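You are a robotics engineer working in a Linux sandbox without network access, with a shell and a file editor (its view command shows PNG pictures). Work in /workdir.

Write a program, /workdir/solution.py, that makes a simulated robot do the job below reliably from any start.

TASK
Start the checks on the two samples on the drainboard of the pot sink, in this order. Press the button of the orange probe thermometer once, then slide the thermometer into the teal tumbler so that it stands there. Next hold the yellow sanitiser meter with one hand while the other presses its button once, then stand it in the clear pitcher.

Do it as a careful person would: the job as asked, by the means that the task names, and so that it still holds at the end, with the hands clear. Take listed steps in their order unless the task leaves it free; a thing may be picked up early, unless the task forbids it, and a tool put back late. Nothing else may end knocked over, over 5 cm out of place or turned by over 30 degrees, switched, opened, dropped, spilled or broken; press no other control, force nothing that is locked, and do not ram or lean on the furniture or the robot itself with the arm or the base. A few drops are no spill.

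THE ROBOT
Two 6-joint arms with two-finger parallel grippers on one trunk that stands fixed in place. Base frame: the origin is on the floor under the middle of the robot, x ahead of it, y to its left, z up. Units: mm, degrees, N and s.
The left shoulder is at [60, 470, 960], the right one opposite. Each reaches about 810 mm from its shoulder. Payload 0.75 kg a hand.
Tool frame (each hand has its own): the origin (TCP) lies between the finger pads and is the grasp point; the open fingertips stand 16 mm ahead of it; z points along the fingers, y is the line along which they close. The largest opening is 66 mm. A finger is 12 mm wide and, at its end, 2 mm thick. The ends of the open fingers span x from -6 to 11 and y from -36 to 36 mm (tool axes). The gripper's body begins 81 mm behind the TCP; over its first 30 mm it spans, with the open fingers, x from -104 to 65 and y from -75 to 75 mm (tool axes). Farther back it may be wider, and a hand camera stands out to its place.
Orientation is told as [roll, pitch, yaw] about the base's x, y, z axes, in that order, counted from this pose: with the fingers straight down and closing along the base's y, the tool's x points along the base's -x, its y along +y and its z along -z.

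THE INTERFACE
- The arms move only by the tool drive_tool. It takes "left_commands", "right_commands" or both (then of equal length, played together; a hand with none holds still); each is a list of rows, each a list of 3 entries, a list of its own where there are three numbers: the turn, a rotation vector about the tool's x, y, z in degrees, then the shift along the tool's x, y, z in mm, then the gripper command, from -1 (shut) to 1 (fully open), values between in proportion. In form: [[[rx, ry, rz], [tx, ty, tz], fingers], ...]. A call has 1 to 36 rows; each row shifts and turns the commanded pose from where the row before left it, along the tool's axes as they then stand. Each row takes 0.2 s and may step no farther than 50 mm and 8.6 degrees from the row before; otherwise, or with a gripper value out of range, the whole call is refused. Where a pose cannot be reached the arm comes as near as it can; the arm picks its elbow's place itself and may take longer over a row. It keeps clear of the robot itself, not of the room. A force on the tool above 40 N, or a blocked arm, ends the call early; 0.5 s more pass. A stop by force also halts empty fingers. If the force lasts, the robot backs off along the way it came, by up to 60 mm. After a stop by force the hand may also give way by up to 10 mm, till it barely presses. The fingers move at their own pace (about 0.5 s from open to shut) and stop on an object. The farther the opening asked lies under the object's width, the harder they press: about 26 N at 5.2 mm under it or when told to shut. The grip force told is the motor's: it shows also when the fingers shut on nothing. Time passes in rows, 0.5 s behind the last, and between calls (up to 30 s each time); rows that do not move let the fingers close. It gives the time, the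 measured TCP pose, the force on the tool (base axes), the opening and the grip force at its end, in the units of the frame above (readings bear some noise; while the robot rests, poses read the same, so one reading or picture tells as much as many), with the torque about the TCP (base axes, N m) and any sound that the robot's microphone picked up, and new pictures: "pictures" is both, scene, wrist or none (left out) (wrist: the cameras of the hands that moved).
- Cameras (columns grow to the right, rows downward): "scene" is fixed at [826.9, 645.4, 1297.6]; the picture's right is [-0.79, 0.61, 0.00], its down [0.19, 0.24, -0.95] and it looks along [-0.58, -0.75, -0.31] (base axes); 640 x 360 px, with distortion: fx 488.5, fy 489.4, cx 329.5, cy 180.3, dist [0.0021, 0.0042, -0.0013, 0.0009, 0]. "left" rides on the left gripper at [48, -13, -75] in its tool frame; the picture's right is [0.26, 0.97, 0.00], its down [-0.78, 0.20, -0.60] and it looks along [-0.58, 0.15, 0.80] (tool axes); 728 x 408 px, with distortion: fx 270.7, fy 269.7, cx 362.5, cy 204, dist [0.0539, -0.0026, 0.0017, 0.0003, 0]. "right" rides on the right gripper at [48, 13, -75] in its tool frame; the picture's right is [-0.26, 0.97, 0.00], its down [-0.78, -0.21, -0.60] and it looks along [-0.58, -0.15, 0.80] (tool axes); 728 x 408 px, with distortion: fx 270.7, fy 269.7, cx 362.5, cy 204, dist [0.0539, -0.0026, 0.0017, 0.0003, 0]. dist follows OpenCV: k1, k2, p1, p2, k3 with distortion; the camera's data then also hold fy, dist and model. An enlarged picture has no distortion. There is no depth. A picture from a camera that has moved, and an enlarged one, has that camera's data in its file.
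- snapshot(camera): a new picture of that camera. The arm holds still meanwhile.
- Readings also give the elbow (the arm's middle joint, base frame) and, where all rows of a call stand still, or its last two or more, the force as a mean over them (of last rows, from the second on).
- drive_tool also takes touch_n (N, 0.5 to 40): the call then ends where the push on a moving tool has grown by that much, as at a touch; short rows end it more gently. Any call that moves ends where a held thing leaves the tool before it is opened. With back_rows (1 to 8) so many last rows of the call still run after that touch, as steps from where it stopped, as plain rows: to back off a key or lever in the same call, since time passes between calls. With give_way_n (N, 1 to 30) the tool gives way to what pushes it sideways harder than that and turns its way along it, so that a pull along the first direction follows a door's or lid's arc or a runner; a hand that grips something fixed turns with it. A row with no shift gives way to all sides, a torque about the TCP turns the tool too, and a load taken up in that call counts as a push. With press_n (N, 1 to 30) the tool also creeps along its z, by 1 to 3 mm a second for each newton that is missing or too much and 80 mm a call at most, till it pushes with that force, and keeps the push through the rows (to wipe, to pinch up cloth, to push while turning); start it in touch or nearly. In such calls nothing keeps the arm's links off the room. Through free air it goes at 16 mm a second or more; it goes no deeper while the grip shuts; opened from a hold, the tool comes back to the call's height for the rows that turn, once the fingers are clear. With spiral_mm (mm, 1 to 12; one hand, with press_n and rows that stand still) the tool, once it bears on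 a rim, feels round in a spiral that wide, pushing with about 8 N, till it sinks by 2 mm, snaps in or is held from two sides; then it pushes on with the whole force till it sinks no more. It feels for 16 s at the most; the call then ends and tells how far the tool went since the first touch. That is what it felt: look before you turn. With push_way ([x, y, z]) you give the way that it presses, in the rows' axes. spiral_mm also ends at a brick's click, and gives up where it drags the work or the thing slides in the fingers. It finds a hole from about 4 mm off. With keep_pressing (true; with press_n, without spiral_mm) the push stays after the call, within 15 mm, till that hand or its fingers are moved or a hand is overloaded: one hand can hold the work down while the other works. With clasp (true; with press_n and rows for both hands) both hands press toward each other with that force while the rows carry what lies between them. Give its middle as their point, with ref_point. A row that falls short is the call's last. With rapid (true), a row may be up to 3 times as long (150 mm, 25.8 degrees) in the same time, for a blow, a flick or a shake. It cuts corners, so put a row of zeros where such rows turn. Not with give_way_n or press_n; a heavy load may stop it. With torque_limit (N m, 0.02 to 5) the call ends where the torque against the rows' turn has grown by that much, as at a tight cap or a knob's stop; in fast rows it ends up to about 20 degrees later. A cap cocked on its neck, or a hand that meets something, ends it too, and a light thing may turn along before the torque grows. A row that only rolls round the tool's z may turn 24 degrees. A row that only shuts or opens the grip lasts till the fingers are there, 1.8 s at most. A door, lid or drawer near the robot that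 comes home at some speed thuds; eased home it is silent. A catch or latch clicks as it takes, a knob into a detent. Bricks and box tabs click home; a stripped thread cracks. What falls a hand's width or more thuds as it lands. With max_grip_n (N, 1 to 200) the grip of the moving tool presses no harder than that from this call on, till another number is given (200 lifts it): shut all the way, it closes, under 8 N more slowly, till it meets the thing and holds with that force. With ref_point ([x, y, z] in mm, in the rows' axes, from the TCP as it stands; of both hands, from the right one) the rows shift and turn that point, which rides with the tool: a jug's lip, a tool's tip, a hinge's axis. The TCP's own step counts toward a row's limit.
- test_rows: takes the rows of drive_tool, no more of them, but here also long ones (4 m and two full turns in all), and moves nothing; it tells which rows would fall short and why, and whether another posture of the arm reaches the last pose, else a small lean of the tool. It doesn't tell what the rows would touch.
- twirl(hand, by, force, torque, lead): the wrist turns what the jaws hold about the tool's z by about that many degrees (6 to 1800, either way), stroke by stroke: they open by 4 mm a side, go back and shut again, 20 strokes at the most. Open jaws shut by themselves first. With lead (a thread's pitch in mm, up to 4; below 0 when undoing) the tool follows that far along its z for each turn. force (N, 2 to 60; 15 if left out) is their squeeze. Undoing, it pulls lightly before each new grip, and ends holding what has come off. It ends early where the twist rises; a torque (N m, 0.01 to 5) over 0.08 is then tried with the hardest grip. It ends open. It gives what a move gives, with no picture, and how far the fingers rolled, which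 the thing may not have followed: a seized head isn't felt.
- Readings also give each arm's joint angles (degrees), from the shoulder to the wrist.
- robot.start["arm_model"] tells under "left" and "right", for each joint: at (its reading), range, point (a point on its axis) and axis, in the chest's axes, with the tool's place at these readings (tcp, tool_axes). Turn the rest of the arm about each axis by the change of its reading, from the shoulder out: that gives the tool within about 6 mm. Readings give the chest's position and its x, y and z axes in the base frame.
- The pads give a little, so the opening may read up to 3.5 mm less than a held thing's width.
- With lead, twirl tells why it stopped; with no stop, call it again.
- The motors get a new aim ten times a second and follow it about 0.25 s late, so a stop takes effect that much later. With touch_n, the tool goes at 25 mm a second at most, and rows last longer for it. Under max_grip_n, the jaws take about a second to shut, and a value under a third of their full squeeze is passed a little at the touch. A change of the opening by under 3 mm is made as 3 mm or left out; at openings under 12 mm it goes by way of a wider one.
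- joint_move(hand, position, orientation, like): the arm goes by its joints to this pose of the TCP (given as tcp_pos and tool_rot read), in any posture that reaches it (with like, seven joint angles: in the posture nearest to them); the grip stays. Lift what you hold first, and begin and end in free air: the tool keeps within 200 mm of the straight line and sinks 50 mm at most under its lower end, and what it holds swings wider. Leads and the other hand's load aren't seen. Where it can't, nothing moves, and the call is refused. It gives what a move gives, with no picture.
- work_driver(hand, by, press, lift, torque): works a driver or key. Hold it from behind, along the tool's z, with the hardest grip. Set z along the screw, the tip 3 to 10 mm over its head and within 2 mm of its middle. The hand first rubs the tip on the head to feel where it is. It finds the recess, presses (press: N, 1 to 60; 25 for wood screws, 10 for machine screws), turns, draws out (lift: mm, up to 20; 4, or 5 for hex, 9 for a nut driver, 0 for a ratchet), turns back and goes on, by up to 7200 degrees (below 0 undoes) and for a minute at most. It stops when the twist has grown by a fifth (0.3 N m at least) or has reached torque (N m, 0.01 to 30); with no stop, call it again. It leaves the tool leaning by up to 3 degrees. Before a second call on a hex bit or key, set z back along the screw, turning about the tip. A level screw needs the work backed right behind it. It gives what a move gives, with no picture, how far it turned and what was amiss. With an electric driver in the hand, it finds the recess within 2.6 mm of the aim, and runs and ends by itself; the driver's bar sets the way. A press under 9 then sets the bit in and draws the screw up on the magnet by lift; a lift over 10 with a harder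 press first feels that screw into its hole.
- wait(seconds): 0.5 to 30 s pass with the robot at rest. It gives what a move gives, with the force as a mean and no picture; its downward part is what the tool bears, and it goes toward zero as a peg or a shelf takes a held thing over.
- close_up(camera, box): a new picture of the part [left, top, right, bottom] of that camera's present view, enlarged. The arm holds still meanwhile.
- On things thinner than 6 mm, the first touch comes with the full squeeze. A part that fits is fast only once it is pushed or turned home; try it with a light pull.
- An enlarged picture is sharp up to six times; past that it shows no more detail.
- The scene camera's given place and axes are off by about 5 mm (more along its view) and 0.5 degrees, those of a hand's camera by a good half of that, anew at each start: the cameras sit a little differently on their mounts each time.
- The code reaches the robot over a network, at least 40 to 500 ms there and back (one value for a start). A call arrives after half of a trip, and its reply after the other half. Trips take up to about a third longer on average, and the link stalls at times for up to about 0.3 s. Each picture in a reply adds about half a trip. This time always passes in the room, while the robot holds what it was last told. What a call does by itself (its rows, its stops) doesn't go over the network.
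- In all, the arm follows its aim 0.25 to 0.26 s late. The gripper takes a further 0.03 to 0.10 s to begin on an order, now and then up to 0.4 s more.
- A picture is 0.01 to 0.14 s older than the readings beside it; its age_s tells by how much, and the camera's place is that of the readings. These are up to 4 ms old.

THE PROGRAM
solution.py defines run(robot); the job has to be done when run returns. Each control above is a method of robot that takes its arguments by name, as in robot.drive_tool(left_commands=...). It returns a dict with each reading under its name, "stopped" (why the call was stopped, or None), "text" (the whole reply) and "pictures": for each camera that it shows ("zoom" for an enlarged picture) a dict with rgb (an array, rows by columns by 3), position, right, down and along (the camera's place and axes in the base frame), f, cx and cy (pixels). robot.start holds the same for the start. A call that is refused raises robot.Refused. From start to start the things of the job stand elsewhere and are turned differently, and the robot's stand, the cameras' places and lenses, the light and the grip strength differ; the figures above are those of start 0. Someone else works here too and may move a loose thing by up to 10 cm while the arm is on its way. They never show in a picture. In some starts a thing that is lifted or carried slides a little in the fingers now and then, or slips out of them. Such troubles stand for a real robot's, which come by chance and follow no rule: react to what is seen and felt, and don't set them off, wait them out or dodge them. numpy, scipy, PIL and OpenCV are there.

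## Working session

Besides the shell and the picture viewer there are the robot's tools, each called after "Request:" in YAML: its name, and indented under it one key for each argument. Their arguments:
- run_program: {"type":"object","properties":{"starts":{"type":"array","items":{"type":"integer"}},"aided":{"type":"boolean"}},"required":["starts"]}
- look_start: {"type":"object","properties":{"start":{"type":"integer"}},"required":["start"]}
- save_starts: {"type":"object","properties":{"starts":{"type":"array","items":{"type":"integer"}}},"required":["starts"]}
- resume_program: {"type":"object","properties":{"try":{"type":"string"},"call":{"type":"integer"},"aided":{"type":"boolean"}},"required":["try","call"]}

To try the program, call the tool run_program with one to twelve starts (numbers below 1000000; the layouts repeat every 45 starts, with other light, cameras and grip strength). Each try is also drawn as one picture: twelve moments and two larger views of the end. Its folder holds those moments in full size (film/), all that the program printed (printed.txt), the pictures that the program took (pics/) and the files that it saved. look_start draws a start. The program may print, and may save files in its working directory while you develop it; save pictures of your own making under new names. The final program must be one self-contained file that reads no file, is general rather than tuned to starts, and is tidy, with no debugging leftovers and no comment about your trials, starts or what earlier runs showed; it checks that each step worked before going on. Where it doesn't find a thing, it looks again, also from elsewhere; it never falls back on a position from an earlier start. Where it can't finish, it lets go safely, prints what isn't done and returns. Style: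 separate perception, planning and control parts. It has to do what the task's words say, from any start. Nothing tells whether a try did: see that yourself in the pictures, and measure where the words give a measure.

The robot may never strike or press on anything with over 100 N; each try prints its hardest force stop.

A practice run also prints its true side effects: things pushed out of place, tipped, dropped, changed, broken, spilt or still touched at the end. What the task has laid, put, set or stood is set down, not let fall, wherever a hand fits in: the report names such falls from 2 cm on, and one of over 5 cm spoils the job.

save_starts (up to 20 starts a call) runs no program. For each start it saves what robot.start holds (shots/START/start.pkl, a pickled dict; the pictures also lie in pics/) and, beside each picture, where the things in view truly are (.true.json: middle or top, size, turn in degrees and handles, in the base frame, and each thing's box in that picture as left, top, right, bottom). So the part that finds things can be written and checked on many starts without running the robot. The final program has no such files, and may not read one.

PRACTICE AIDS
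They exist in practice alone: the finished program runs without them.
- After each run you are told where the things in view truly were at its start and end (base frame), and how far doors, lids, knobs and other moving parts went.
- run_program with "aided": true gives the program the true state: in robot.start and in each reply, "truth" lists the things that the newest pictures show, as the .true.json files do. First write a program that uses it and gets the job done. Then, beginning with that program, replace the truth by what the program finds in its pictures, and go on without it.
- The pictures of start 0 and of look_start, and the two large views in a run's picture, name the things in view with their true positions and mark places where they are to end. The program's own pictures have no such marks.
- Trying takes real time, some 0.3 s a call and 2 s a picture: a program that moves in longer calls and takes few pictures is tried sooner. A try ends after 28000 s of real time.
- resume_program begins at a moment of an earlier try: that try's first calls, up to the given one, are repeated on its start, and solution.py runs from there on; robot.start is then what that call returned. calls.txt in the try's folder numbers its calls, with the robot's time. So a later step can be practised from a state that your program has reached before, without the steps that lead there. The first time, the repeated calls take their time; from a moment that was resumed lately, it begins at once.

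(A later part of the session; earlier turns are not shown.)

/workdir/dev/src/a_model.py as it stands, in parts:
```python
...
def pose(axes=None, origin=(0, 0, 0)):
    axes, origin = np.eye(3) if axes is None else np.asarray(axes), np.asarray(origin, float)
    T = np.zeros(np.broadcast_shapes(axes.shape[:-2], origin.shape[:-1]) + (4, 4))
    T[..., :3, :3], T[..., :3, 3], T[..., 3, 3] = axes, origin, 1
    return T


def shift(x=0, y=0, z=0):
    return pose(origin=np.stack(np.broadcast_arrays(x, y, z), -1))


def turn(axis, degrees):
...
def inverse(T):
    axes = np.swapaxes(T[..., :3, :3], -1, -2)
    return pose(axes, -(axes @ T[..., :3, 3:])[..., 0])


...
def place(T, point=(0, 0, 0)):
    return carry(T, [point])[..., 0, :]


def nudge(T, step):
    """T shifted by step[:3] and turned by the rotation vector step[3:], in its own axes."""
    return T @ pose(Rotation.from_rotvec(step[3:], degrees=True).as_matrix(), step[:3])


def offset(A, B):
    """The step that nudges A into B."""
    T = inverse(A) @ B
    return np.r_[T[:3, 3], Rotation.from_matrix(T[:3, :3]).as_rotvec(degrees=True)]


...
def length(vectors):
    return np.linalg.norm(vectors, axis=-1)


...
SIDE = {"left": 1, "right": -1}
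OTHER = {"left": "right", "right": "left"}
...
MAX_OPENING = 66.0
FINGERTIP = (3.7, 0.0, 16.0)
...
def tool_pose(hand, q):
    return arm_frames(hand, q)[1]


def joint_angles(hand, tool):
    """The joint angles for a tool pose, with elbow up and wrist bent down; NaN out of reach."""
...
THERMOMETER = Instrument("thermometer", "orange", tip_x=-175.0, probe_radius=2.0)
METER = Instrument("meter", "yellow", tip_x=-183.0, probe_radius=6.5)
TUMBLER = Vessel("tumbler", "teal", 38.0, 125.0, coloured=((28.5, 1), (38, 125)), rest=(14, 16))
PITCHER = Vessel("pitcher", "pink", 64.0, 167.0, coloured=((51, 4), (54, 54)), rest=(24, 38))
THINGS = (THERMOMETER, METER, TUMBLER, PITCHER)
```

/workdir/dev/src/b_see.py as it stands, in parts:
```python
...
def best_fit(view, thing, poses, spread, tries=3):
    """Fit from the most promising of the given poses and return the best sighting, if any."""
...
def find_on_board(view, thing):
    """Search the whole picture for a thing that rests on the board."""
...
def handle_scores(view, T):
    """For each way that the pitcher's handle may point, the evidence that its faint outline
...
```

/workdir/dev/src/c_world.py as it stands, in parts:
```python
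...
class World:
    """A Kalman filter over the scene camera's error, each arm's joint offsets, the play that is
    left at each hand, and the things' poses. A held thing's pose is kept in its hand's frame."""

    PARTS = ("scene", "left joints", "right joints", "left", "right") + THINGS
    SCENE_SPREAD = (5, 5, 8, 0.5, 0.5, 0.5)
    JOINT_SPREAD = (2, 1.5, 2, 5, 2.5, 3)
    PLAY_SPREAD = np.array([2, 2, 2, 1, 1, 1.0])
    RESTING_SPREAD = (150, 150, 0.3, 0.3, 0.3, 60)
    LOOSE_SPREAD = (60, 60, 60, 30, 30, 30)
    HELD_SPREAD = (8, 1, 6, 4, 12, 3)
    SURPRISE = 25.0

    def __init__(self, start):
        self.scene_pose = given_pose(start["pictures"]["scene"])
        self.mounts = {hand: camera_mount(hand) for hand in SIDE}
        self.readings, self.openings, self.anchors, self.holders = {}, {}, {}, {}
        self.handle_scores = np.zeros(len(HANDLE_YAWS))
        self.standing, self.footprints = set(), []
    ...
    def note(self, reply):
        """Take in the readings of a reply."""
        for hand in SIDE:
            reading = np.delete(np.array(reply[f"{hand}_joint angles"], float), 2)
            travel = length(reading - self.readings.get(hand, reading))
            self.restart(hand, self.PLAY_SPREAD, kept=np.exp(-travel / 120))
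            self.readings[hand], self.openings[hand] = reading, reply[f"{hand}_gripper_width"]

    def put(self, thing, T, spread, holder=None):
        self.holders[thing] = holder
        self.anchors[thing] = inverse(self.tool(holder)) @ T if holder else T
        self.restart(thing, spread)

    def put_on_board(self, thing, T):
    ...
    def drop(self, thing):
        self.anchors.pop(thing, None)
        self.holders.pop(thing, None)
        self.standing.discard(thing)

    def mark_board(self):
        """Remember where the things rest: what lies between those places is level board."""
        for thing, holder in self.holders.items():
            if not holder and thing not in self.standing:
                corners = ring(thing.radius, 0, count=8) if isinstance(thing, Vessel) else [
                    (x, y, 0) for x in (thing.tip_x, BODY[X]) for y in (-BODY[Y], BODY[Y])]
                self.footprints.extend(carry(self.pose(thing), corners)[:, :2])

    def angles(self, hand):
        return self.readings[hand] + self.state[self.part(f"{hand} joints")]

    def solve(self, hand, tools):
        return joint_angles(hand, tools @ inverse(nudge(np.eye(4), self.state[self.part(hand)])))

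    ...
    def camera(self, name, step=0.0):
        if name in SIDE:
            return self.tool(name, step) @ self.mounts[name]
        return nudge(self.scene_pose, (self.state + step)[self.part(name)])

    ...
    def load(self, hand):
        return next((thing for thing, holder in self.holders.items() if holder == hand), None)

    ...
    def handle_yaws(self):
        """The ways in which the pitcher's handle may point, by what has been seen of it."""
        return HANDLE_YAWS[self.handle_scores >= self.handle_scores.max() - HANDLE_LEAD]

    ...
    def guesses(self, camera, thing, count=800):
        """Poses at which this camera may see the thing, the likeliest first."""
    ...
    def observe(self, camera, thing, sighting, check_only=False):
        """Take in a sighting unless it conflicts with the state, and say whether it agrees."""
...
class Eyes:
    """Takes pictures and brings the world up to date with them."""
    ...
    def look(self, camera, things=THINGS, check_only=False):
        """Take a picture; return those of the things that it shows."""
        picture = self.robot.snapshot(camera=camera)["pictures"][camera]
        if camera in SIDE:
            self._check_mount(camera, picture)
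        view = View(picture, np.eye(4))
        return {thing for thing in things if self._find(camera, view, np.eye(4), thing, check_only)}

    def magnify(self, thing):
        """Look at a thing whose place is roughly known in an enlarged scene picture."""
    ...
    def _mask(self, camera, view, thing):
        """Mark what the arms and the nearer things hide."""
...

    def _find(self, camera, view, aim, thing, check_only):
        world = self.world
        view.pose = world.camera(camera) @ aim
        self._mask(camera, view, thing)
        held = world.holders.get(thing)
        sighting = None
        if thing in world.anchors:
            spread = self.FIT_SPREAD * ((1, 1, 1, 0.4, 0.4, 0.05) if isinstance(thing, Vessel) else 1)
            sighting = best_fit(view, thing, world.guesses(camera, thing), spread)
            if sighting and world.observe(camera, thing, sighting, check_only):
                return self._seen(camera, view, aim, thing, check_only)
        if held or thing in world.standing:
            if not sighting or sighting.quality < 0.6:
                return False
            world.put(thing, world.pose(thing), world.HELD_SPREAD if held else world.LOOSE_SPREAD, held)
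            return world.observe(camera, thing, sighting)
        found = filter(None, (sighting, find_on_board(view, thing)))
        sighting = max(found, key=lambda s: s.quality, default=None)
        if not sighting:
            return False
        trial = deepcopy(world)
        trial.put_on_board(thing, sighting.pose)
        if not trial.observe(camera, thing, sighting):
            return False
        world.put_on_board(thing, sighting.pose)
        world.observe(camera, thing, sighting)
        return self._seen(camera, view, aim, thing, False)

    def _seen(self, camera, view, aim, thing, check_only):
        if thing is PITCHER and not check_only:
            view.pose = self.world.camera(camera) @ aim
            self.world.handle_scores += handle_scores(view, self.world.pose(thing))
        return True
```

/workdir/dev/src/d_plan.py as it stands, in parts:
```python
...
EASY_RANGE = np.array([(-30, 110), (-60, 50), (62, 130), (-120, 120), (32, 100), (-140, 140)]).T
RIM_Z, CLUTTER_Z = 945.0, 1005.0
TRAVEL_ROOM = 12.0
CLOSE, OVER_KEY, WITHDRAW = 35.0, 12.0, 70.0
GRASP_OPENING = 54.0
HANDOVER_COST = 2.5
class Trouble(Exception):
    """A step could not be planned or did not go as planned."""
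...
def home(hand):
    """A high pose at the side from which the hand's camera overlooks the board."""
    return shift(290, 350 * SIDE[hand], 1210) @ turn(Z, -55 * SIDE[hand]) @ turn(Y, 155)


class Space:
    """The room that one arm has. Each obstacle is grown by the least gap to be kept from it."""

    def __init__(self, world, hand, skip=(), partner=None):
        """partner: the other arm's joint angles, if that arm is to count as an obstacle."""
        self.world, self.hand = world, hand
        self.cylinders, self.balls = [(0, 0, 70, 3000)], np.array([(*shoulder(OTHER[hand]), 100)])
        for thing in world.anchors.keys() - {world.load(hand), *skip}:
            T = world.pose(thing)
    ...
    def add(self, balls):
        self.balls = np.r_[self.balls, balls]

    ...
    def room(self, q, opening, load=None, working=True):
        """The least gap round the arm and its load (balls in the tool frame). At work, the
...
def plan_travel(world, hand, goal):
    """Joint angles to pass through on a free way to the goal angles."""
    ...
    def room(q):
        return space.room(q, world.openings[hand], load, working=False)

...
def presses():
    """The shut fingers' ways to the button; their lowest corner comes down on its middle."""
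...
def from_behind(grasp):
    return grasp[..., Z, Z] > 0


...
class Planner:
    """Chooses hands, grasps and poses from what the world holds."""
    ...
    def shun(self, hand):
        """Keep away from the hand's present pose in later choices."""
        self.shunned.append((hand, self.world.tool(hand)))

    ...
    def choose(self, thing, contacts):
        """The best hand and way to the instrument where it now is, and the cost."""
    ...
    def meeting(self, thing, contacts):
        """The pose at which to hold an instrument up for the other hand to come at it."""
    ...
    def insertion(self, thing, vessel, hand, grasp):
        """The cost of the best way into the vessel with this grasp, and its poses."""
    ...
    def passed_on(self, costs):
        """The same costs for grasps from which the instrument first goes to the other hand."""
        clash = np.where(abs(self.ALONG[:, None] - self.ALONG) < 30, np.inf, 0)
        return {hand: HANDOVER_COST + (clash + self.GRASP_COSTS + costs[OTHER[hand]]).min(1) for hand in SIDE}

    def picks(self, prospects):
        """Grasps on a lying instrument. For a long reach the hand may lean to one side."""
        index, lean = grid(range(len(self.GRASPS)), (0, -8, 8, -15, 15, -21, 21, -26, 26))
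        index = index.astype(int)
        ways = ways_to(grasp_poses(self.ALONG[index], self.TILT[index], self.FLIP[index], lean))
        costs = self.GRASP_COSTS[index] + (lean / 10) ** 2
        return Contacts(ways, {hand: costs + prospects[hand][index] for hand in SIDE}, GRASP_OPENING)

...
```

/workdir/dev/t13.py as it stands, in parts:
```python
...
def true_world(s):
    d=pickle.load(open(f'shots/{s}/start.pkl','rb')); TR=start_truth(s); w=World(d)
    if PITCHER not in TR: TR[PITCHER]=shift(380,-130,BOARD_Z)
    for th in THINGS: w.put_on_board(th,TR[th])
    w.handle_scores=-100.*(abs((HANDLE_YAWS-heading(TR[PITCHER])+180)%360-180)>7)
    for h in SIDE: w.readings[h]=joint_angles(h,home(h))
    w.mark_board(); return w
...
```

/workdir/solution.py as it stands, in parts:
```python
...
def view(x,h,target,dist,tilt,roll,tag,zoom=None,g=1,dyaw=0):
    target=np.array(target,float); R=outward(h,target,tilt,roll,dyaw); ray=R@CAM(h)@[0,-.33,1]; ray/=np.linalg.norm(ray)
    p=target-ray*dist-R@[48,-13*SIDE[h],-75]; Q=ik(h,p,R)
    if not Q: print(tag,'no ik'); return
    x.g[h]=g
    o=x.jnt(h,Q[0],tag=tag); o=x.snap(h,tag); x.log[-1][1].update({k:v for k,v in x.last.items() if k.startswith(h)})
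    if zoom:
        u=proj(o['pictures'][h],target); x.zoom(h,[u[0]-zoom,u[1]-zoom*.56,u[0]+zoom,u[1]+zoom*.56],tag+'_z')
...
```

```bash
cd /workdir; cat > dev/src/e_ctl.py <<'E'
# ======================================================================================
# Control
# ======================================================================================

class Arms:
    """Moves the arms along joint paths. Their joints are soft: each sags a little and trails its
    aim by a dead band, which is taken up whenever the joint changes its direction."""

    DEAD_BAND = np.array([0.3, 0.8, 0.45, 0.3, 0.3, 0.3])
    SAG = np.array([0, 0.45, 0, 0, 0.2, 0])
    ROWS_PER_CALL = 36

    def __init__(self, robot, world):
        self.robot, self.world = robot, world
        self.aims = {hand: world.readings[hand] - self.SAG for hand in SIDE}
        self.fingers = dict.fromkeys(SIDE, 1.0)
        self.clicks = 0

    def _lag(self, hand):
        return self.aims[hand] + self.SAG - self.world.readings[hand]

    def _drive(self, hand, aims):
        """Send one row for each set of joint angles."""
        for first in range(0, len(aims), self.ROWS_PER_CALL):
            batch = aims[first:first + self.ROWS_PER_CALL]
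            poses = tool_pose(hand, np.r_[[self.aims[hand]], batch])
            steps = [offset(a, b).tolist() for a, b in zip(poses, poses[1:])]
            rows = [[step[3:], step[:3], self.fingers[hand]] for step in steps]
            reply = self.robot.drive_tool(**{f"{hand}_commands": rows})
            self.world.note(reply)
            self.aims[hand] = batch[-1]
            self.clicks += "click" in str(reply.get("heard"))
            stop = reply["stopped"] or next((key for key in reply if "out of reach" in key), None)
            if stop:
                self.aims[hand] = self.world.readings[hand] - self.SAG
                raise Trouble(f"the {hand} arm stopped: {stop}")

    def follow(self, hand, path, pace=1.0, eased=False):
        """Pass through these joint angles; at a pace of 1 a row is 25 mm or 5 degrees long."""
        q, aim, lag, aims = self.world.angles(hand), self.aims[hand], self._lag(hand), []
        for goal in path:
            way = np.sign(goal - q) * (abs(goal - q) > 0.1)
            slack = way * (self.DEAD_BAND - way * lag).clip(0, 2.5 * self.DEAD_BAND)
            poses = tool_pose(hand, np.linspace(q, goal, 11))
            speeds = (length(np.diff(place(poses), axis=0)).max() * 10 / 25, abs(goal - q).max() / 6,
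                      max(length(offset(a, b)[3:]) for a, b in zip(poses, poses[1:])) * 10 / 5)
            share = np.linspace(0, 1, int(max(speeds) / pace * (1.4 if eased else 1)) + 2)[1:]
            share -= eased * 0.6 * np.sin(2 * np.pi * share) / (2 * np.pi)
            aims.extend(aim + slack + np.outer(share, goal - q))
            q, aim, lag = goal, aims[-1], lag + slack
        self._drive(hand, np.array(aims))

    def glide(self, hand, *tools, pace=0.5):
        """Move the tool along straight lines through these poses."""
        path, start = [], self.world.tool(hand)
        for tool in tools:
            step = offset(start, tool)
            for share in np.linspace(0, 1, int(max(length(step[:3]) / 20, length(step[3:]) / 6)) + 2)[1:]:
                path.append(self.world.solve(hand, nudge(start, step * share)))
            start = tool
        jumps = abs(np.diff(np.r_[[self.world.angles(hand)], path], axis=0))
        if not (jumps < 35).all():
            raise Trouble(f"the {hand} arm can't follow its line")
        self.follow(hand, path, pace)

    def miss(self, hand, tool, point=FINGERTIP):
        """How far a point of the tool's frame is from where the pose would have it."""
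        return length(place(tool, point) - place(self.world.tool(hand), point))

    def settle(self, hand, tool, within=2.0, point=FINGERTIP):
        """Go to a pose nearby and correct what the joints leave undone."""
        for _ in range(4):
            if self.miss(hand, tool, point) < within and length(offset(self.world.tool(hand), tool)[3:]) < 2:
                return
            self.glide(hand, tool)
        if self.miss(hand, tool, point) > within + 4:
            raise Trouble(f"the {hand} hand does not get to its place")

    def open_to(self, hand, opening):
        """Set the fingers; with an opening of zero they shut with their full force."""
        fingers = 2 * opening / MAX_OPENING - 1
        if fingers != self.fingers[hand]:
            self.fingers[hand] = fingers
            self._drive(hand, np.array([self.aims[hand]] * 2))

    def push(self, hand, contact, direction):
        """Push a button in small steps until it clicks and come off it; say whether it did."""
        clicks = self.clicks
        try:
            for depth in np.arange(-5, 10, 2.0):
                self.glide(hand, pose(origin=depth * direction) @ contact)
                if self.clicks > clicks:
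                    break
            self.glide(hand, pose(origin=-(OVER_KEY + 5) * direction) @ contact)
        except Trouble as trouble:
            print(trouble)
        return self.clicks > clicks


E
cat > dev/src/f_job.py <<'E'
# ======================================================================================
# The job
# ======================================================================================

class Job:
    """Works through the steps. After any trouble it looks again and plans from what it finds."""

    TRIES = 12
    GRIP_WIDTHS = (30.0, 45.0)

    def __init__(self, robot):
        self.world = World(robot.start)
        self.eyes, self.arms = Eyes(robot, self.world), Arms(robot, self.world)
        self.planner = Planner(self.world)
        self.pressed, self.exits = set(), {}

    # --- Moving about ---

    def travel(self, hand, tool):
        goal = self.world.solve(hand, tool)
        if not np.isfinite(goal).all():
            raise Trouble(f"out of the {hand} arm's reach")
        path = plan_travel(self.world, hand, goal)
        self.arms.follow(hand, path, pace=0.7 if self.world.load(hand) else 1.0, eased=True)

    def back_out(self, hand):
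        """Leave the way that the hand came in by."""
        if hand in self.exits:
            self.arms.glide(hand, *self.exits.pop(hand))

    def park(self, hand):
        self.back_out(hand)
        if self.arms.miss(hand, home(hand)) > 60:
            self.travel(hand, home(hand))
        self.arms.open_to(hand, MAX_OPENING)

    # --- Looking ---

    def survey(self):
        """Find the things, and with them the errors of both arms."""
        world = self.world
        for hand in SIDE:
            rise = max(home(hand)[Z, 3] - 40 - world.tool(hand)[Z, 3], 0)
            self.arms.glide(hand, shift(z=rise) @ world.tool(hand), pace=1.0)
        self.eyes.look("scene")
        world.mark_board()
        for hand in SIDE:
            self.park(hand)
        self.locate()
        for thing in THINGS:
            self.eyes.magnify(thing)
        for hand in SIDE:
            self.eyes.look(hand)

    def locate(self):
        """Check where the things are; look for missing ones from other places."""
        world = self.world
        self.eyes.look("scene", check_only=True)
        for tool, hand in product(range(4), SIDE):
            if len(world.anchors) == len(THINGS):
                break
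            if not world.load(hand):
                self.park(OTHER[hand])
                self.travel(hand, lookouts(hand)[tool])
                self.eyes.look(hand)
                self.eyes.look("scene", check_only=True)
        for thing in THINGS:
            if thing not in world.anchors:
                raise Trouble(f"the {thing.name} is nowhere to be seen")
        world.mark_board()

    def watch(self, hand, thing):
        """Look at a thing with the hand that is about to touch it."""
        expected = self.world.pose(thing)
        if thing not in self.eyes.look(hand, [thing]):
            self.planner.shun(hand)
            raise Trouble(f"the {hand} hand does not see the {thing.name}")
        step = offset(expected, self.world.pose(thing))
        if length(step[:3]) > 20 or length(step[3:]) > 15:
            raise Trouble(f"the {thing.name} is not where it was")

    def check_hold(self, thing):
        """Make sure that a hand still holds the instrument, and see how."""
        hand = self.world.holders[thing]
        if not self.GRIP_WIDTHS[0] < self.world.openings[hand] < self.GRIP_WIDTHS[1]:
            raise Trouble(f"the {hand} hand does not hold the {thing.name}")
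        self.world.put(thing, self.world.pose(thing), self.world.HELD_SPREAD, hand)
        if thing not in self.eyes.look(hand, [thing]):
            raise Trouble(f"the {thing.name} is not seen in the {hand} hand")

    # --- Handling ---

    def come_to(self, thing, contacts):
        """Bring a hand to just short of its contact, steering by its own camera."""
        world, arms = self.world, self.arms
        _, hand, way = self.planner.choose(thing, contacts)
        if hand is None:
            raise Trouble(f"no hand gets at the {thing.name}")
        if not world.load(OTHER[hand]):
            self.park(OTHER[hand])
        self.back_out(hand)
        arms.open_to(hand, contacts.opening)
        self.travel(hand, world.pose(thing) @ way[0])
        self.watch(hand, thing)
        arms.settle(hand, world.pose(thing) @ way[0], within=8)
        self.exits[hand] = [world.pose(thing) @ way[0]]
        arms.settle(hand, world.pose(thing) @ way[1], within=4)
        self.watch(hand, thing)
        self.exits[hand] = world.pose(thing) @ way[1::-1]
        return hand, way[2]

    def hold_up(self, thing, contacts):
        self.travel(self.world.holders[thing], self.planner.meeting(thing, contacts) @ self.world.grasp(thing))
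        self.check_hold(thing)

    def grip(self, thing, contacts):
        world, arms = self.world, self.arms
        hand, grasp = self.come_to(thing, contacts)
        T = world.pose(thing)
        arms.settle(hand, T @ grasp @ shift(z=-CLOSE), within=3)
        arms.settle(hand, T @ grasp, within=2.5)
        arms.open_to(hand, 0)
        if not self.GRIP_WIDTHS[0] < world.openings[hand] < self.GRIP_WIDTHS[1]:
            self.planner.shun(hand)
            raise Trouble(f"the {hand} hand's grip on the {thing.name} is bad")
        world.put(thing, T, world.HELD_SPREAD, hand)
        return hand

    def pick_up(self, thing, prospects):
        hand = self.grip(thing, self.planner.picks(prospects))
        self.back_out(hand)
        self.check_hold(thing)

    def hand_over(self, thing, prospects):
        world, giver = self.world, self.world.holders[thing]
        takes = self.planner.takes(thing, prospects)
        self.park(OTHER[giver])
        self.hold_up(thing, takes)
        taker = self.grip(thing, takes)
        del self.exits[taker]
        self.exits[giver] = [world.tool(giver) @ shift(z=-WITHDRAW)]
        self.arms.open_to(giver, GRASP_OPENING)
        self.back_out(giver)
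        self.check_hold(thing)

    # --- The steps ---

    def press(self, thing, vessel):
        """Press the button. The meter is held for it, from behind; so is a thermometer whose
        button no hand gets at."""
        world, contacts = self.world, presses()
        if thing is METER or world.holders[thing] or self.planner.choose(thing, contacts)[1] is None:
            prospects = self.planner.prospects(thing, vessel)
            if not world.holders[thing]:
                self.pick_up(thing, self.planner.passed_on(prospects))
            if not from_behind(world.grasp(thing)):
                self.hand_over(thing, prospects)
            self.arms.open_to(OTHER[world.holders[thing]], 0)
            if self.planner.choose(thing, contacts)[0] > 1.5:
                self.park(OTHER[world.holders[thing]])
                self.hold_up(thing, contacts)
        hand, contact = self.come_to(thing, contacts)
        T = world.pose(thing)
        self.arms.settle(hand, T @ shift(z=OVER_KEY) @ contact)
        if self.arms.push(hand, T @ contact, -T[:3, Z]):
            self.pressed.add(thing)
        self.back_out(hand)
        if thing not in self.pressed:
            raise Trouble(f"the {thing.name}'s button did not click")

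    def stand(self, thing, vessel):
        """Get a grasp that suits the vessel and stand the instrument in it."""
        world, planner = self.world, self.planner
        prospects = planner.prospects(thing, vessel)
        if not world.holders[thing]:
            self.pick_up(thing, prospects)
        for _ in range(2):
            hand = world.holders[thing]
            other_way = HANDOVER_COST + (planner.GRASP_COSTS + prospects[OTHER[hand]]).min()
            if planner.insertion(thing, vessel, hand, world.grasp(thing))[0] > other_way:
                self.hand_over(thing, prospects)
        self.insert(thing, vessel)

    def insert(self, thing, vessel):
        world, arms, hand = self.world, self.arms, self.world.holders[thing]
        self.park(OTHER[hand])
        cost, poses = self.planner.insertion(thing, vessel, hand, world.grasp(thing))
        if not np.isfinite(cost):
            raise Trouble(f"no way into the {vessel.name}")

        def tool(index):
            return world.pose(vessel) @ poses[index] @ world.grasp(thing)

        def tip():
            return place(inverse(world.grasp(thing)), (thing.tip_x, 0, 0))

        self.travel(hand, shift(z=10) @ tool(0))
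        for _ in range(4):
            self.check_hold(thing)
            seen = self.eyes.look("scene", [vessel, thing]) | self.eyes.look(hand, [vessel])
            if vessel not in seen:
                self.planner.shun(hand)
                raise Trouble(f"the {vessel.name} is not seen")
            miss = arms.miss(hand, tool(0), tip())
            if miss > 45:
                raise Trouble(f"the {thing.name} is not over the {vessel.name}")
            arms.settle(hand, tool(0), within=4, point=tip())
            if miss < 16:
                break
        self.exits[hand] = [tool(0)]
        for index in (2, 3, 4):
            arms.glide(hand, *(tool(i) for i in range(len(self.exits[hand]), index + 1)))
            self.exits[hand] = [tool(i) for i in range(index, -1, -1)]
            if index == 2:
                self.check_hold(thing)
        arms.settle(hand, tool(4), within=4, point=tip())
        self.exits[hand] = [world.tool(hand) @ shift(z=-WITHDRAW)]
        arms.open_to(hand, GRASP_OPENING)
        world.put(thing, world.pose(thing), world.STANDING_SPREAD)
        world.standing.add(thing)
        self.back_out(hand)
        self.eyes.look(hand, [thing])
        self.park(hand)

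    def stands_in(self, thing, vessel):
        world = self.world
        if thing not in world.standing:
            return False
        T = inverse(world.pose(vessel)) @ world.pose(thing)
        tip = place(T, (thing.tip_x, 0, 0))
        return T[Z, X] > 0.75 and length(tip[:2]) < vessel.radius + 10 and tip[Z] < 30

    def recover(self):
        """Free the empty hands and bring all of them clear."""
        world = self.world
        for hand in SIDE:
            thing = world.load(hand)
            if thing and not self.GRIP_WIDTHS[0] < world.openings[hand] < self.GRIP_WIDTHS[1]:
                world.drop(thing)
            if not world.load(hand) and world.openings[hand] > 5:
                self.arms.open_to(hand, GRASP_OPENING)
            self.back_out(hand)
        for hand in SIDE:
            if not world.load(hand):
                self.park(hand)

    def start_check(self, thing, vessel):
        """Press an instrument's button and stand it in its vessel; say whether both are done."""
        for attempt in range(self.TRIES):
            try:
                if attempt:
                    self.recover()
                self.locate()
                if thing not in self.pressed:
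                    self.press(thing, vessel)
                if not self.stands_in(thing, vessel):
                    self.stand(thing, vessel)
                self.locate()
                if self.stands_in(thing, vessel):
                    return True
            except Trouble as trouble:
                print(trouble)
        return False


def run(robot):
    job = Job(robot)
    job.survey()
    for thing, vessel in ((THERMOMETER, TUMBLER), (METER, PITCHER)):
        if not job.start_check(thing, vessel):
            print("not done", thing.name)
            return
E
python3 - <<'E'
s=open('/workdir/dev/src/c_world.py').read()
s=s.replace('''    LOOSE_SPREAD = (60, 60, 60, 30, 30, 30)
''','''    STANDING_SPREAD = (6, 14, 14, 25, 7, 7)
''').replace("world.LOOSE_SPREAD","world.STANDING_SPREAD")
a=s.index("    def _find(self"); b=s.index("    def _seen(self")
s=s[:a]+'''    def _find(self, camera, view, aim, thing, check_only):
        """Fit the thing where it is expected. If it isn't there, find where it has gone."""
        world = self.world
        view.pose = world.camera(camera) @ aim
        self._mask(camera, view, thing)
        sighting, known, held = None, thing in world.anchors, world.holders.get(thing)
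        if known:
            spread = self.FIT_SPREAD * ((1, 1, 1, 0.4, 0.4, 0.05) if isinstance(thing, Vessel) else 1)
            sighting = best_fit(view, thing, world.guesses(camera, thing), spread)
            if sighting and world.observe(camera, thing, sighting, check_only):
                return self._seen(camera, view, aim, thing, check_only)
        sure = (0.4 if thing is PITCHER else 0.6) * known
        if held or thing in world.standing:
            if not sighting or sighting.quality < sure:
                return False
            world.put(thing, sighting.pose, world.HELD_SPREAD if held else world.STANDING_SPREAD, held)
            return world.observe(camera, thing, sighting)
        sighting = max(filter(None, (sighting, find_on_board(view, thing))), key=lambda s: s.quality, default=None)
        if not sighting or sighting.quality < sure:
            return False
        trial = deepcopy(world)
        trial.put_on_board(thing, sighting.pose)
        if not trial.observe(camera, thing, sighting):
            return False
        world.put_on_board(thing, sighting.pose)
        world.observe(camera, thing, sighting)
        return self._seen(camera, view, aim, thing, False)

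'''+s[b:]
s=s.replace("return {thing for thing in things if self._find(","return {thing for thing in things if self._find(")
open('/workdir/dev/src/c_world.py','w').write(s)
s=open('/workdir/dev/src/a_model.py').read()
s=s.replace("THINGS = (THERMOMETER, METER, TUMBLER, PITCHER)","THINGS = (TUMBLER, THERMOMETER, METER, PITCHER)")
open('/workdir/dev/src/a_model.py','w').write(s)
s=open('/workdir/dev/src/d_plan.py').read()
s=s.replace('''class Space:''','''def lookouts(hand):
    """Poses to search the board from."""
    return [home(hand)] + [shift(x, y * SIDE[hand], 1230) @ turn(Z, yaw * SIDE[hand]) @ turn(Y, 155)
                           for x, y, yaw in ((300, 120, -20), (480, 330, -90), (300, 330, 0))]


class Space:''')
open('/workdir/dev/src/d_plan.py','w').write(s)
E
cat > dev/debug.py <<'E'


# ---- development logging (never part of the final program) ----
import pickle as _pk, time as _tm, traceback as _tb, os as _os
np.set_printoptions(precision=1, suppress=True, linewidth=200)
_LOG = open("dev.txt", "w"); _REC = []; _TRUE = {}; _ST = {"clock": 0, "n": 0}
def _p(*a): print(f"[{_ST['n']} {_ST['clock']:.0f}]", *a, file=_LOG, flush=True)
def _truth(ts):
    T = {t['name']: t for t in ts}
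    for th, n, k in ((THERMOMETER, 'probe thermometer', 57.5), (METER, 'sanitiser meter', 61.5)):
        if n in T and n + ' on key' in T:
            c, key = np.array(T[n]['centre'], float), np.array(T[n + ' on key']['centre'], float)
            _TRUE[th] = ('key', key, c, _ST['n'])
    if 'tumbler' in T: _TRUE[TUMBLER] = ('v', np.array(T['tumbler']['centre'][:2]), 0, _ST['n'])
    if 'pitcher' in T:
        y = T['pitcher']['yaw']; _TRUE[PITCHER] = ('v', place(shift(*T['pitcher']['centre']) @ turn(Z, y), (-32, 0, 0))[:2], y, _ST['n'])
class _Robot:
    def __init__(s, r): s.r = r; s.start = r.start; _truth(r.start.get('truth', []))
    def __getattr__(s, name):
        def call(**kw):
            o = getattr(s.r, name)(**kw); _ST['n'] += 1; _ST['clock'] = o.get('clock', _ST['clock'])
            if o.get('pictures'): _truth(o.get('truth') or []); _ST['pic'] = o['pictures']; _ST['truth'] = o.get('truth')
            if name == 'drive_tool':
                h = 'left' if 'left_commands' in kw else 'right'; q = np.delete(o[h + '_joint angles'], 2)
                _p('  drive', h[0], len(kw[h + '_commands']), np.array(o[h + '_tcp_pos']), 'q', q.round().astype(int), 'F', round(float(length(np.array(o[h + '_force'])))), 'w', o[h + '_gripper_width'], o.get('heard') or '', o['stopped'] or '', [k for k in o if 'reach' in k] or '')
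            return o
        return call
def _wrap(cls, name, show=None):
    f = getattr(cls, name)
    def g(self, *a, **k):
        args = [getattr(x, 'name', x) for x in a if isinstance(x, (str, Instrument, Vessel))]
        if not show: _p(name, *args)
        try: r = f(self, *a, **k)
        except Trouble as e:
            if not getattr(e, 'shown', 0): _p('TROUBLE', e); e.shown = 1
            raise
        if show: show(self, r, *a, **k)
        return r
    setattr(cls, name, g)
for _n in ('survey', 'locate', 'travel', 'park', 'pick_up', 'hand_over', 'press', 'stand', 'insert', 'recover', 'hold_up'): _wrap(Job, _n)
def _desc(G):
    bk = from_behind(G); G = turn(X, 180 * bk) @ G; z = G[:3, 2]; tip = place(G, FINGERTIP)
    return f"tip{tip} b{np.degrees(np.arctan2(-z[0], -z[2])):.0f} s{np.degrees(np.arcsin(G[2, 1])):.0f} w{np.degrees(np.arcsin(G[0, 1])):.0f} {'A' if G[0, 0] > 0 else 'B'}{'k' if bk else ''}"
_wrap(Planner, 'choose', lambda s, r, *a: _p('  choose', r[1], f'{r[0]:.1f}', _desc(r[2][2]) if r[1] else ''))
_wrap(Arms, 'settle', lambda s, r, h, T, within=2, point=FINGERTIP: _p('  settled', f'{s.miss(h, T, point):.1f}', offset(T, s.world.tool(h))))
_wrap(Arms, 'push', lambda s, r, *a: _p('  pushed', r))
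_wrap(Arms, 'glide', lambda *a, **k: 0)
_wrap(Job, 'start_check', lambda s, r, th, v: _p('  RESULT', th.name, r))
_obs = World.observe
def _observe(s, cam, th, si, check_only=False):
    d = offset(s.pose(th), si.pose); r = _obs(s, cam, th, si, check_only); _ST['obs'] += f" (q{si.quality:.2f} d{d.round().astype(int)} {'ok' if r else 'NO'})"; return r
World.observe = _observe
_fnd = Eyes._find
def _find(s, cam, view, aim, th, *a, **k):
    w = s.world; _ST['obs'] = ''; before = _pk.dumps({k: v for k, v in w.__dict__.items() if k not in ('anchors', 'holders', 'standing')} | {'anchors': {t.name: T for t, T in w.anchors.items()}, 'holders': {t.name: T for t, T in w.holders.items()}, 'standing': [t.name for t in w.standing]})
    r = _fnd(s, cam, view, aim, th, *a, **k); e = ''
    _REC.append(dict(n=_ST['n'], cam=cam, aim=aim, thing=th.name, world=before, pic=next(iter(_ST['pic'].values())), truth=_ST['truth'], found=r))
    if th in _TRUE and th in w.anchors and _TRUE[th][3] == _ST['n']:
        t = _TRUE[th]; T = w.pose(th)
        e = f"err {place(T, (35, 0, 18)) - t[1]} {place(T, (-57.5 if th is THERMOMETER else -61.5, 0, 0)) - t[2]}" if t[0] == 'key' else f"err {place(T)[:2] - t[1]}"
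        if th is PITCHER: e += f" yaw {t[2]}"
    if th is PITCHER and r: y = w.handle_yaws(); e += f" handle {HANDLE_YAWS[w.handle_scores.argmax()]} ({w.handle_scores.max():.0f}) n{len(y)}"
    if w.holders.get(th): e += ' held ' + _desc(w.grasp(th))
    _p('  see', cam, th.name, r, _ST['obs'], e); return r
Eyes._find = _find
_run = run
def run(robot):
    t0 = _tm.process_time()
    try: _run(_Robot(robot))
    except Exception: _p(_tb.format_exc()); raise
    finally: _pk.dump(_REC, open('rec.pkl', 'wb')); _p('cpu', round(_tm.process_time() - t0))
E
cat > dev/build.sh <<'E'
#!/bin/bash
# build.sh [final]
cd /workdir
cat dev/src/[a-f]_*.py > solution.py
[ "$1" = final ] || cat dev/debug.py >> solution.py
[ -n "$2" ] && cat $2 >> solution.py
python3 -m py_compile solution.py && wc -l solution.py
E
chmod +x dev/build.sh; dev/build.sh
```

```text
1661 solution.py
```

Request:
run_program:
  starts: [1]
  aided: true

```text
start 1: the program crashed; ended at 1 s after 1 calls; force stops 0; side effects: none; picture: runs/008_start1/film.png
truly, at the start (base frame, mm): probe thermometer on key middle [514.0, 250.0, 922.0], slid to -0.0 (shut 0.0, open 4.0); probe thermometer middle [554.0, 166.0, 904.0], turned 25.0 degrees; teal cup top [392.0, 332.0, 897.0], turned -180.0 degrees; sanitiser meter middle [423.0, 99.0, 904.0], turned 178.0 degrees; sanitiser meter on key middle [420.0, 3.0, 922.0], slid to -0.0 (shut 0.0, open 4.0); pitcher sink top [418.0, -120.0, 897.0], turned 9.0 degrees; pitcher middle [450.0, -115.0, 977.0], turned 9.0 degrees; tumbler middle [392.0, 332.0, 956.0], turned -180.0 degrees
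truly, at the end (base frame, mm): probe thermometer on key middle [514.0, 250.0, 922.0], slid to -0.0 (shut 0.0, open 4.0); probe thermometer middle [554.0, 166.0, 904.0], turned 25.0 degrees; teal cup top [392.0, 332.0, 897.0], turned -180.0 degrees; sanitiser meter middle [423.0, 99.0, 904.0], turned 178.0 degrees; sanitiser meter on key middle [420.0, 3.0, 922.0], slid to -0.0 (shut 0.0, open 4.0); pitcher sink top [418.0, -120.0, 897.0], turned 9.0 degrees; pitcher middle [450.0, -115.0, 977.0], turned 9.0 degrees; tumbler middle [392.0, 332.0, 956.0], turned -180.0 degrees
truly, parts that move: probe thermometer on key slides from 0 (shut) to 4 (open) mm: -0 at the start, -0 to -0 on the way, -0 at the end; sanitiser meter on key slides from 0 (shut) to 4 (open) mm: -0 at the start, -0 to -0 on the way, -0 at the end
Traceback (most recent call last):
  File "solution.py", line 1659, in run
    try: _run(_Robot(robot))
         ~~~~^^^^^^^^^^^^^^^
  File "solution.py", line 1586, in run
    job.survey()
    ~~~~~~~~~~^^
  File "solution.py", line 1623, in g
    try: r = f(self, *a, **k)
             ~^^^^^^^^^^^^^^^
  File "solution.py", line 1362, in survey
    self.arms.glide(hand, shift(z=rise) @ world.tool(hand), pace=1.0)
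    ~~~~~~~~~~~~~~~^^^^^^^^^^^^^^^^^^^^^^^^^^^^^^^^^^^^^^^^^^^^^^^^^^
  File "solution.py", line 1623, in g
    try: r = f(self, *a, **k)
             ~^^^^^^^^^^^^^^^
  File "solution.py", line 1282, in glide
    raise Trouble(f"the {hand} arm can't follow its line")
<run_path>.Trouble: the right arm can't follow its line
```

```bash
cd /workdir; cat > dev/t15.py <<'E'
import sys; sys.path.insert(0,'dev')
from t13 import *
for s in range(35):
    w=true_world(s); d=pickle.load(open(f'shots/{s}/start.pkl','rb')); w.note(d); o=f'{s}'
    for h in SIDE:
        q=w.angles(h); sp=Space(w,h,partner=w.angles(OTHER[h]))
        o+=f" | {place(w.tool(h)).round().astype(int)} j3 {q[2]:.0f} j5 {q[4]:.0f} room {sp.room(q,66):.0f} up50 j3 {joint_angles(h,shift(z=50)@w.tool(h))[2]:.0f} j5 {joint_angles(h,shift(z=50)@w.tool(h))[4]:.0f}"
    print(o)
E
python3 dev/t15.py
```

```text
0 | [ 279   82 1082] j3 60 j5 102 room 72 up50 j3 43 j5 114 | [ 333 -252 1084] j3 87 j5 95 room 2 up50 j3 75 j5 105
1 | [ 274  225 1156] j3 75 j5 109 room 107 up50 j3 59 j5 120 | [ 288  -38 1082] j3 40 j5 110 room 55 up50 j3 nan j5 nan
2 | [ 288   31 1081] j3 35 j5 112 room 42 up50 j3 nan j5 nan | [ 302 -185 1084] j3 81 j5 96 room 42 up50 j3 69 j5 106
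3 | [ 307  177 1084] j3 79 j5 96 room 41 up50 j3 66 j5 107 | [ 288  -38 1082] j3 40 j5 109 room 41 up50 j3 nan j5 nan
4 | [ 306  179 1083] j3 80 j5 96 room 65 up50 j3 67 j5 107 | [ 283  -61 1082] j3 52 j5 105 room 26 up50 j3 29 j5 120
5 | [ 296  194 1133] j3 72 j5 105 room 55 up50 j3 57 j5 117 | [ 289  -23 1081] j3 29 j5 114 room 55 up50 j3 nan j5 nan
6 | [ 354  297 1084] j3 89 j5 95 room 44 up50 j3 78 j5 105 | [ 290  -14 1084] j3 17 j5 120 room 2 up50 j3 nan j5 nan
7 | [ 349  232 1083] j3 81 j5 96 room 43 up50 j3 69 j5 106 | [ 279  -78 1107] j3 51 j5 108 room 78 up50 j3 26 j5 125
8 | [ 345  236 1084] j3 83 j5 96 room 64 up50 j3 71 j5 106 | [ 286  -48 1081] j3 46 j5 107 room 15 up50 j3 nan j5 nan
9 | [ 286   53 1082] j3 48 j5 106 room 109 up50 j3 18 j5 126 | [ 351 -226 1084] j3 80 j5 96 room 2 up50 j3 68 j5 106
10 | [ 313  733 1070] j3 85 j5 95 room 195 up50 j3 74 j5 105 | [ 264 -120 1083] j3 73 j5 98 room 127 up50 j3 60 j5 109
11 | [ 293  200 1144] j3 71 j5 107 room 109 up50 j3 55 j5 119 | [ 278  -83 1082] j3 61 j5 102 room 65 up50 j3 44 j5 114
12 | [ 353  227 1083] j3 80 j5 96 room 43 up50 j3 68 j5 107 | [ 286  -47 1082] j3 45 j5 108 room 31 up50 j3 nan j5 nan
13 | [ 269  110 1083] j3 70 j5 99 room 97 up50 j3 56 j5 110 | [ 315 -161 1083] j3 74 j5 98 room 25 up50 j3 61 j5 108
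14 | [ 270  104 1083] j3 68 j5 99 room 51 up50 j3 54 j5 111 | [ 264 -119 1104] j3 68 j5 102 room 51 up50 j3 53 j5 114
15 | [ 293  752 1070] j3 85 j5 94 room 196 up50 j3 74 j5 104 | [ 285  -58 1082] j3 50 j5 105 room 31 up50 j3 26 j5 122
16 | [ 288  206 1111] j3 81 j5 100 room 115 up50 j3 68 j5 111 | [ 279  -81 1082] j3 60 j5 102 room 66 up50 j3 43 j5 114
17 | [ 316  274 1109] j3 88 j5 99 room 71 up50 j3 75 j5 109 | [ 288  -35 1081] j3 38 j5 110 room 45 up50 j3 nan j5 nan
18 | [ 417  415 1083] j3 85 j5 95 room 86 up50 j3 73 j5 105 | [ 284  -56 1082] j3 50 j5 106 room 32 up50 j3 25 j5 122
19 | [ 313  167 1116] j3 68 j5 104 room 102 up50 j3 52 j5 116 | [ 269 -109 1115] j3 61 j5 106 room 96 up50 j3 43 j5 119
20 | [ 327  261 1116] j3 82 j5 101 room 105 up50 j3 69 j5 111 | [ 277  -86 1083] j3 62 j5 101 room 49 up50 j3 46 j5 113
21 | [ 287   45 1081] j3 44 j5 108 room 113 up50 j3 nan j5 nan | [ 319 -272 1138] j3 80 j5 105 room 46 up50 j3 66 j5 116
22 | [ 304  181 1125] j3 70 j5 105 room 96 up50 j3 55 j5 116 | [ 276  -89 1116] j3 53 j5 109 room 96 up50 j3 28 j5 125
23 | [ 283   66 1082] j3 54 j5 104 room 42 up50 j3 33 j5 118 | [ 353 -225 1084] j3 80 j5 96 room 2 up50 j3 67 j5 107
24 | [ 276   91 1082] j3 63 j5 101 room 147 up50 j3 48 j5 113 | [ 349 -229 1083] j3 81 j5 96 room 1 up50 j3 69 j5 106
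25 | [ 296  194 1132] j3 72 j5 105 room 73 up50 j3 57 j5 117 | [ 286  -50 1105] j3 37 j5 113 room 37 up50 j3 nan j5 nan
26 | [ 343  346 1148] j3 81 j5 107 room 117 up50 j3 67 j5 117 | [ 301 -470 1158] j3 91 j5 109 room 233 up50 j3 77 j5 119
27 | [ 289   36 1082] j3 39 j5 110 room 110 up50 j3 nan j5 nan | [ 338 -332 1084] j3 95 j5 94 room 2 up50 j3 84 j5 104
28 | [ 302  185 1083] j3 82 j5 96 room 94 up50 j3 69 j5 106 | [ 278  -83 1082] j3 61 j5 102 room 94 up50 j3 44 j5 114
29 | [ 345  697 1068] j3 86 j5 94 room 188 up50 j3 75 j5 104 | [ 263 -121 1127] j3 62 j5 107 room 73 up50 j3 44 j5 120
30 | [ 279   79 1082] j3 59 j5 102 room 86 up50 j3 42 j5 115 | [ 304 -182 1084] j3 80 j5 96 room 12 up50 j3 68 j5 106
31 | [ 313  166 1083] j3 76 j5 97 room 53 up50 j3 63 j5 108 | [ 284  -62 1082] j3 52 j5 105 room 0 up50 j3 30 j5 120
32 | [ 346  234 1084] j3 82 j5 96 room 77 up50 j3 70 j5 106 | [ 278  -83 1114] j3 51 j5 109 room 51 up50 j3 23 j5 127
33 | [ 304  182 1084] j3 80 j5 96 room 44 up50 j3 68 j5 106 | [ 280  -74 1082] j3 57 j5 103 room 31 up50 j3 39 j5 116
34 | [ 289  755 1068] j3 85 j5 94 room 193 up50 j3 74 j5 104 | [ 280  -77 1110] j3 50 j5 109 room 34 up50 j3 19 j5 128
```

```bash
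cd /workdir; python3 - <<'E'
s=open('dev/src/f_job.py').read()
s=s.replace('''            rise = max(home(hand)[Z, 3] - 40 - world.tool(hand)[Z, 3], 0)
            self.arms.glide(hand, shift(z=rise) @ world.tool(hand), pace=1.0)
''','''            if world.tool(hand)[Z, 3] < 1140:
                self.arms.follow(hand, [world.angles(hand) + RISE])
''')
open('dev/src/f_job.py','w').write(s)
s=open('dev/src/d_plan.py').read()
s=s.replace('''RIM_Z, CLUTTER_Z''','''RISE = (0, -11, 5, 0, 0, 0)
RIM_Z, CLUTTER_Z''',1)
open('dev/src/d_plan.py','w').write(s)
E
dev/build.sh
```

```text
1662 solution.py
```

Request:
run_program:
  starts: [1]
  aided: true

```text
start 1: the program ran to its end; ended at 273 s after 138 calls; force stops 0; side effects: none; picture: runs/009_start1/film.png
truly, at the start (base frame, mm): probe thermometer on key middle [514.0, 250.0, 922.0], slid to -0.0 (shut 0.0, open 4.0); probe thermometer middle [554.0, 166.0, 904.0], turned 25.0 degrees; teal cup top [392.0, 332.0, 897.0], turned -180.0 degrees; sanitiser meter middle [423.0, 99.0, 904.0], turned 178.0 degrees; sanitiser meter on key middle [420.0, 3.0, 922.0], slid to -0.0 (shut 0.0, open 4.0); pitcher sink top [418.0, -120.0, 897.0], turned 9.0 degrees; pitcher middle [450.0, -115.0, 977.0], turned 9.0 degrees; tumbler middle [392.0, 332.0, 956.0], turned -180.0 degrees
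truly, at the end (base frame, mm): probe thermometer middle [404.0, 337.0, 1009.0], turned -66.0 degrees; teal cup top [392.0, 332.0, 897.0], turned -180.0 degrees; sanitiser meter middle [406.0, -117.0, 1004.0], turned 89.0 degrees; sanitiser meter on key middle [373.0, -117.0, 1097.0], slid to -0.0 (shut 0.0, open 4.0); tumbler middle [392.0, 332.0, 956.0], turned -180.0 degrees; pitcher middle [450.0, -115.0, 977.0], turned 9.0 degrees
truly, parts that move: probe thermometer on key slides from 0 (shut) to 4 (open) mm: -0 at the start, -0 to 2.8 on the way, -0 at the end; sanitiser meter on key slides from 0 (shut) to 4 (open) mm: -0 at the start, -0 to 3.2 on the way, -0 at the end
```

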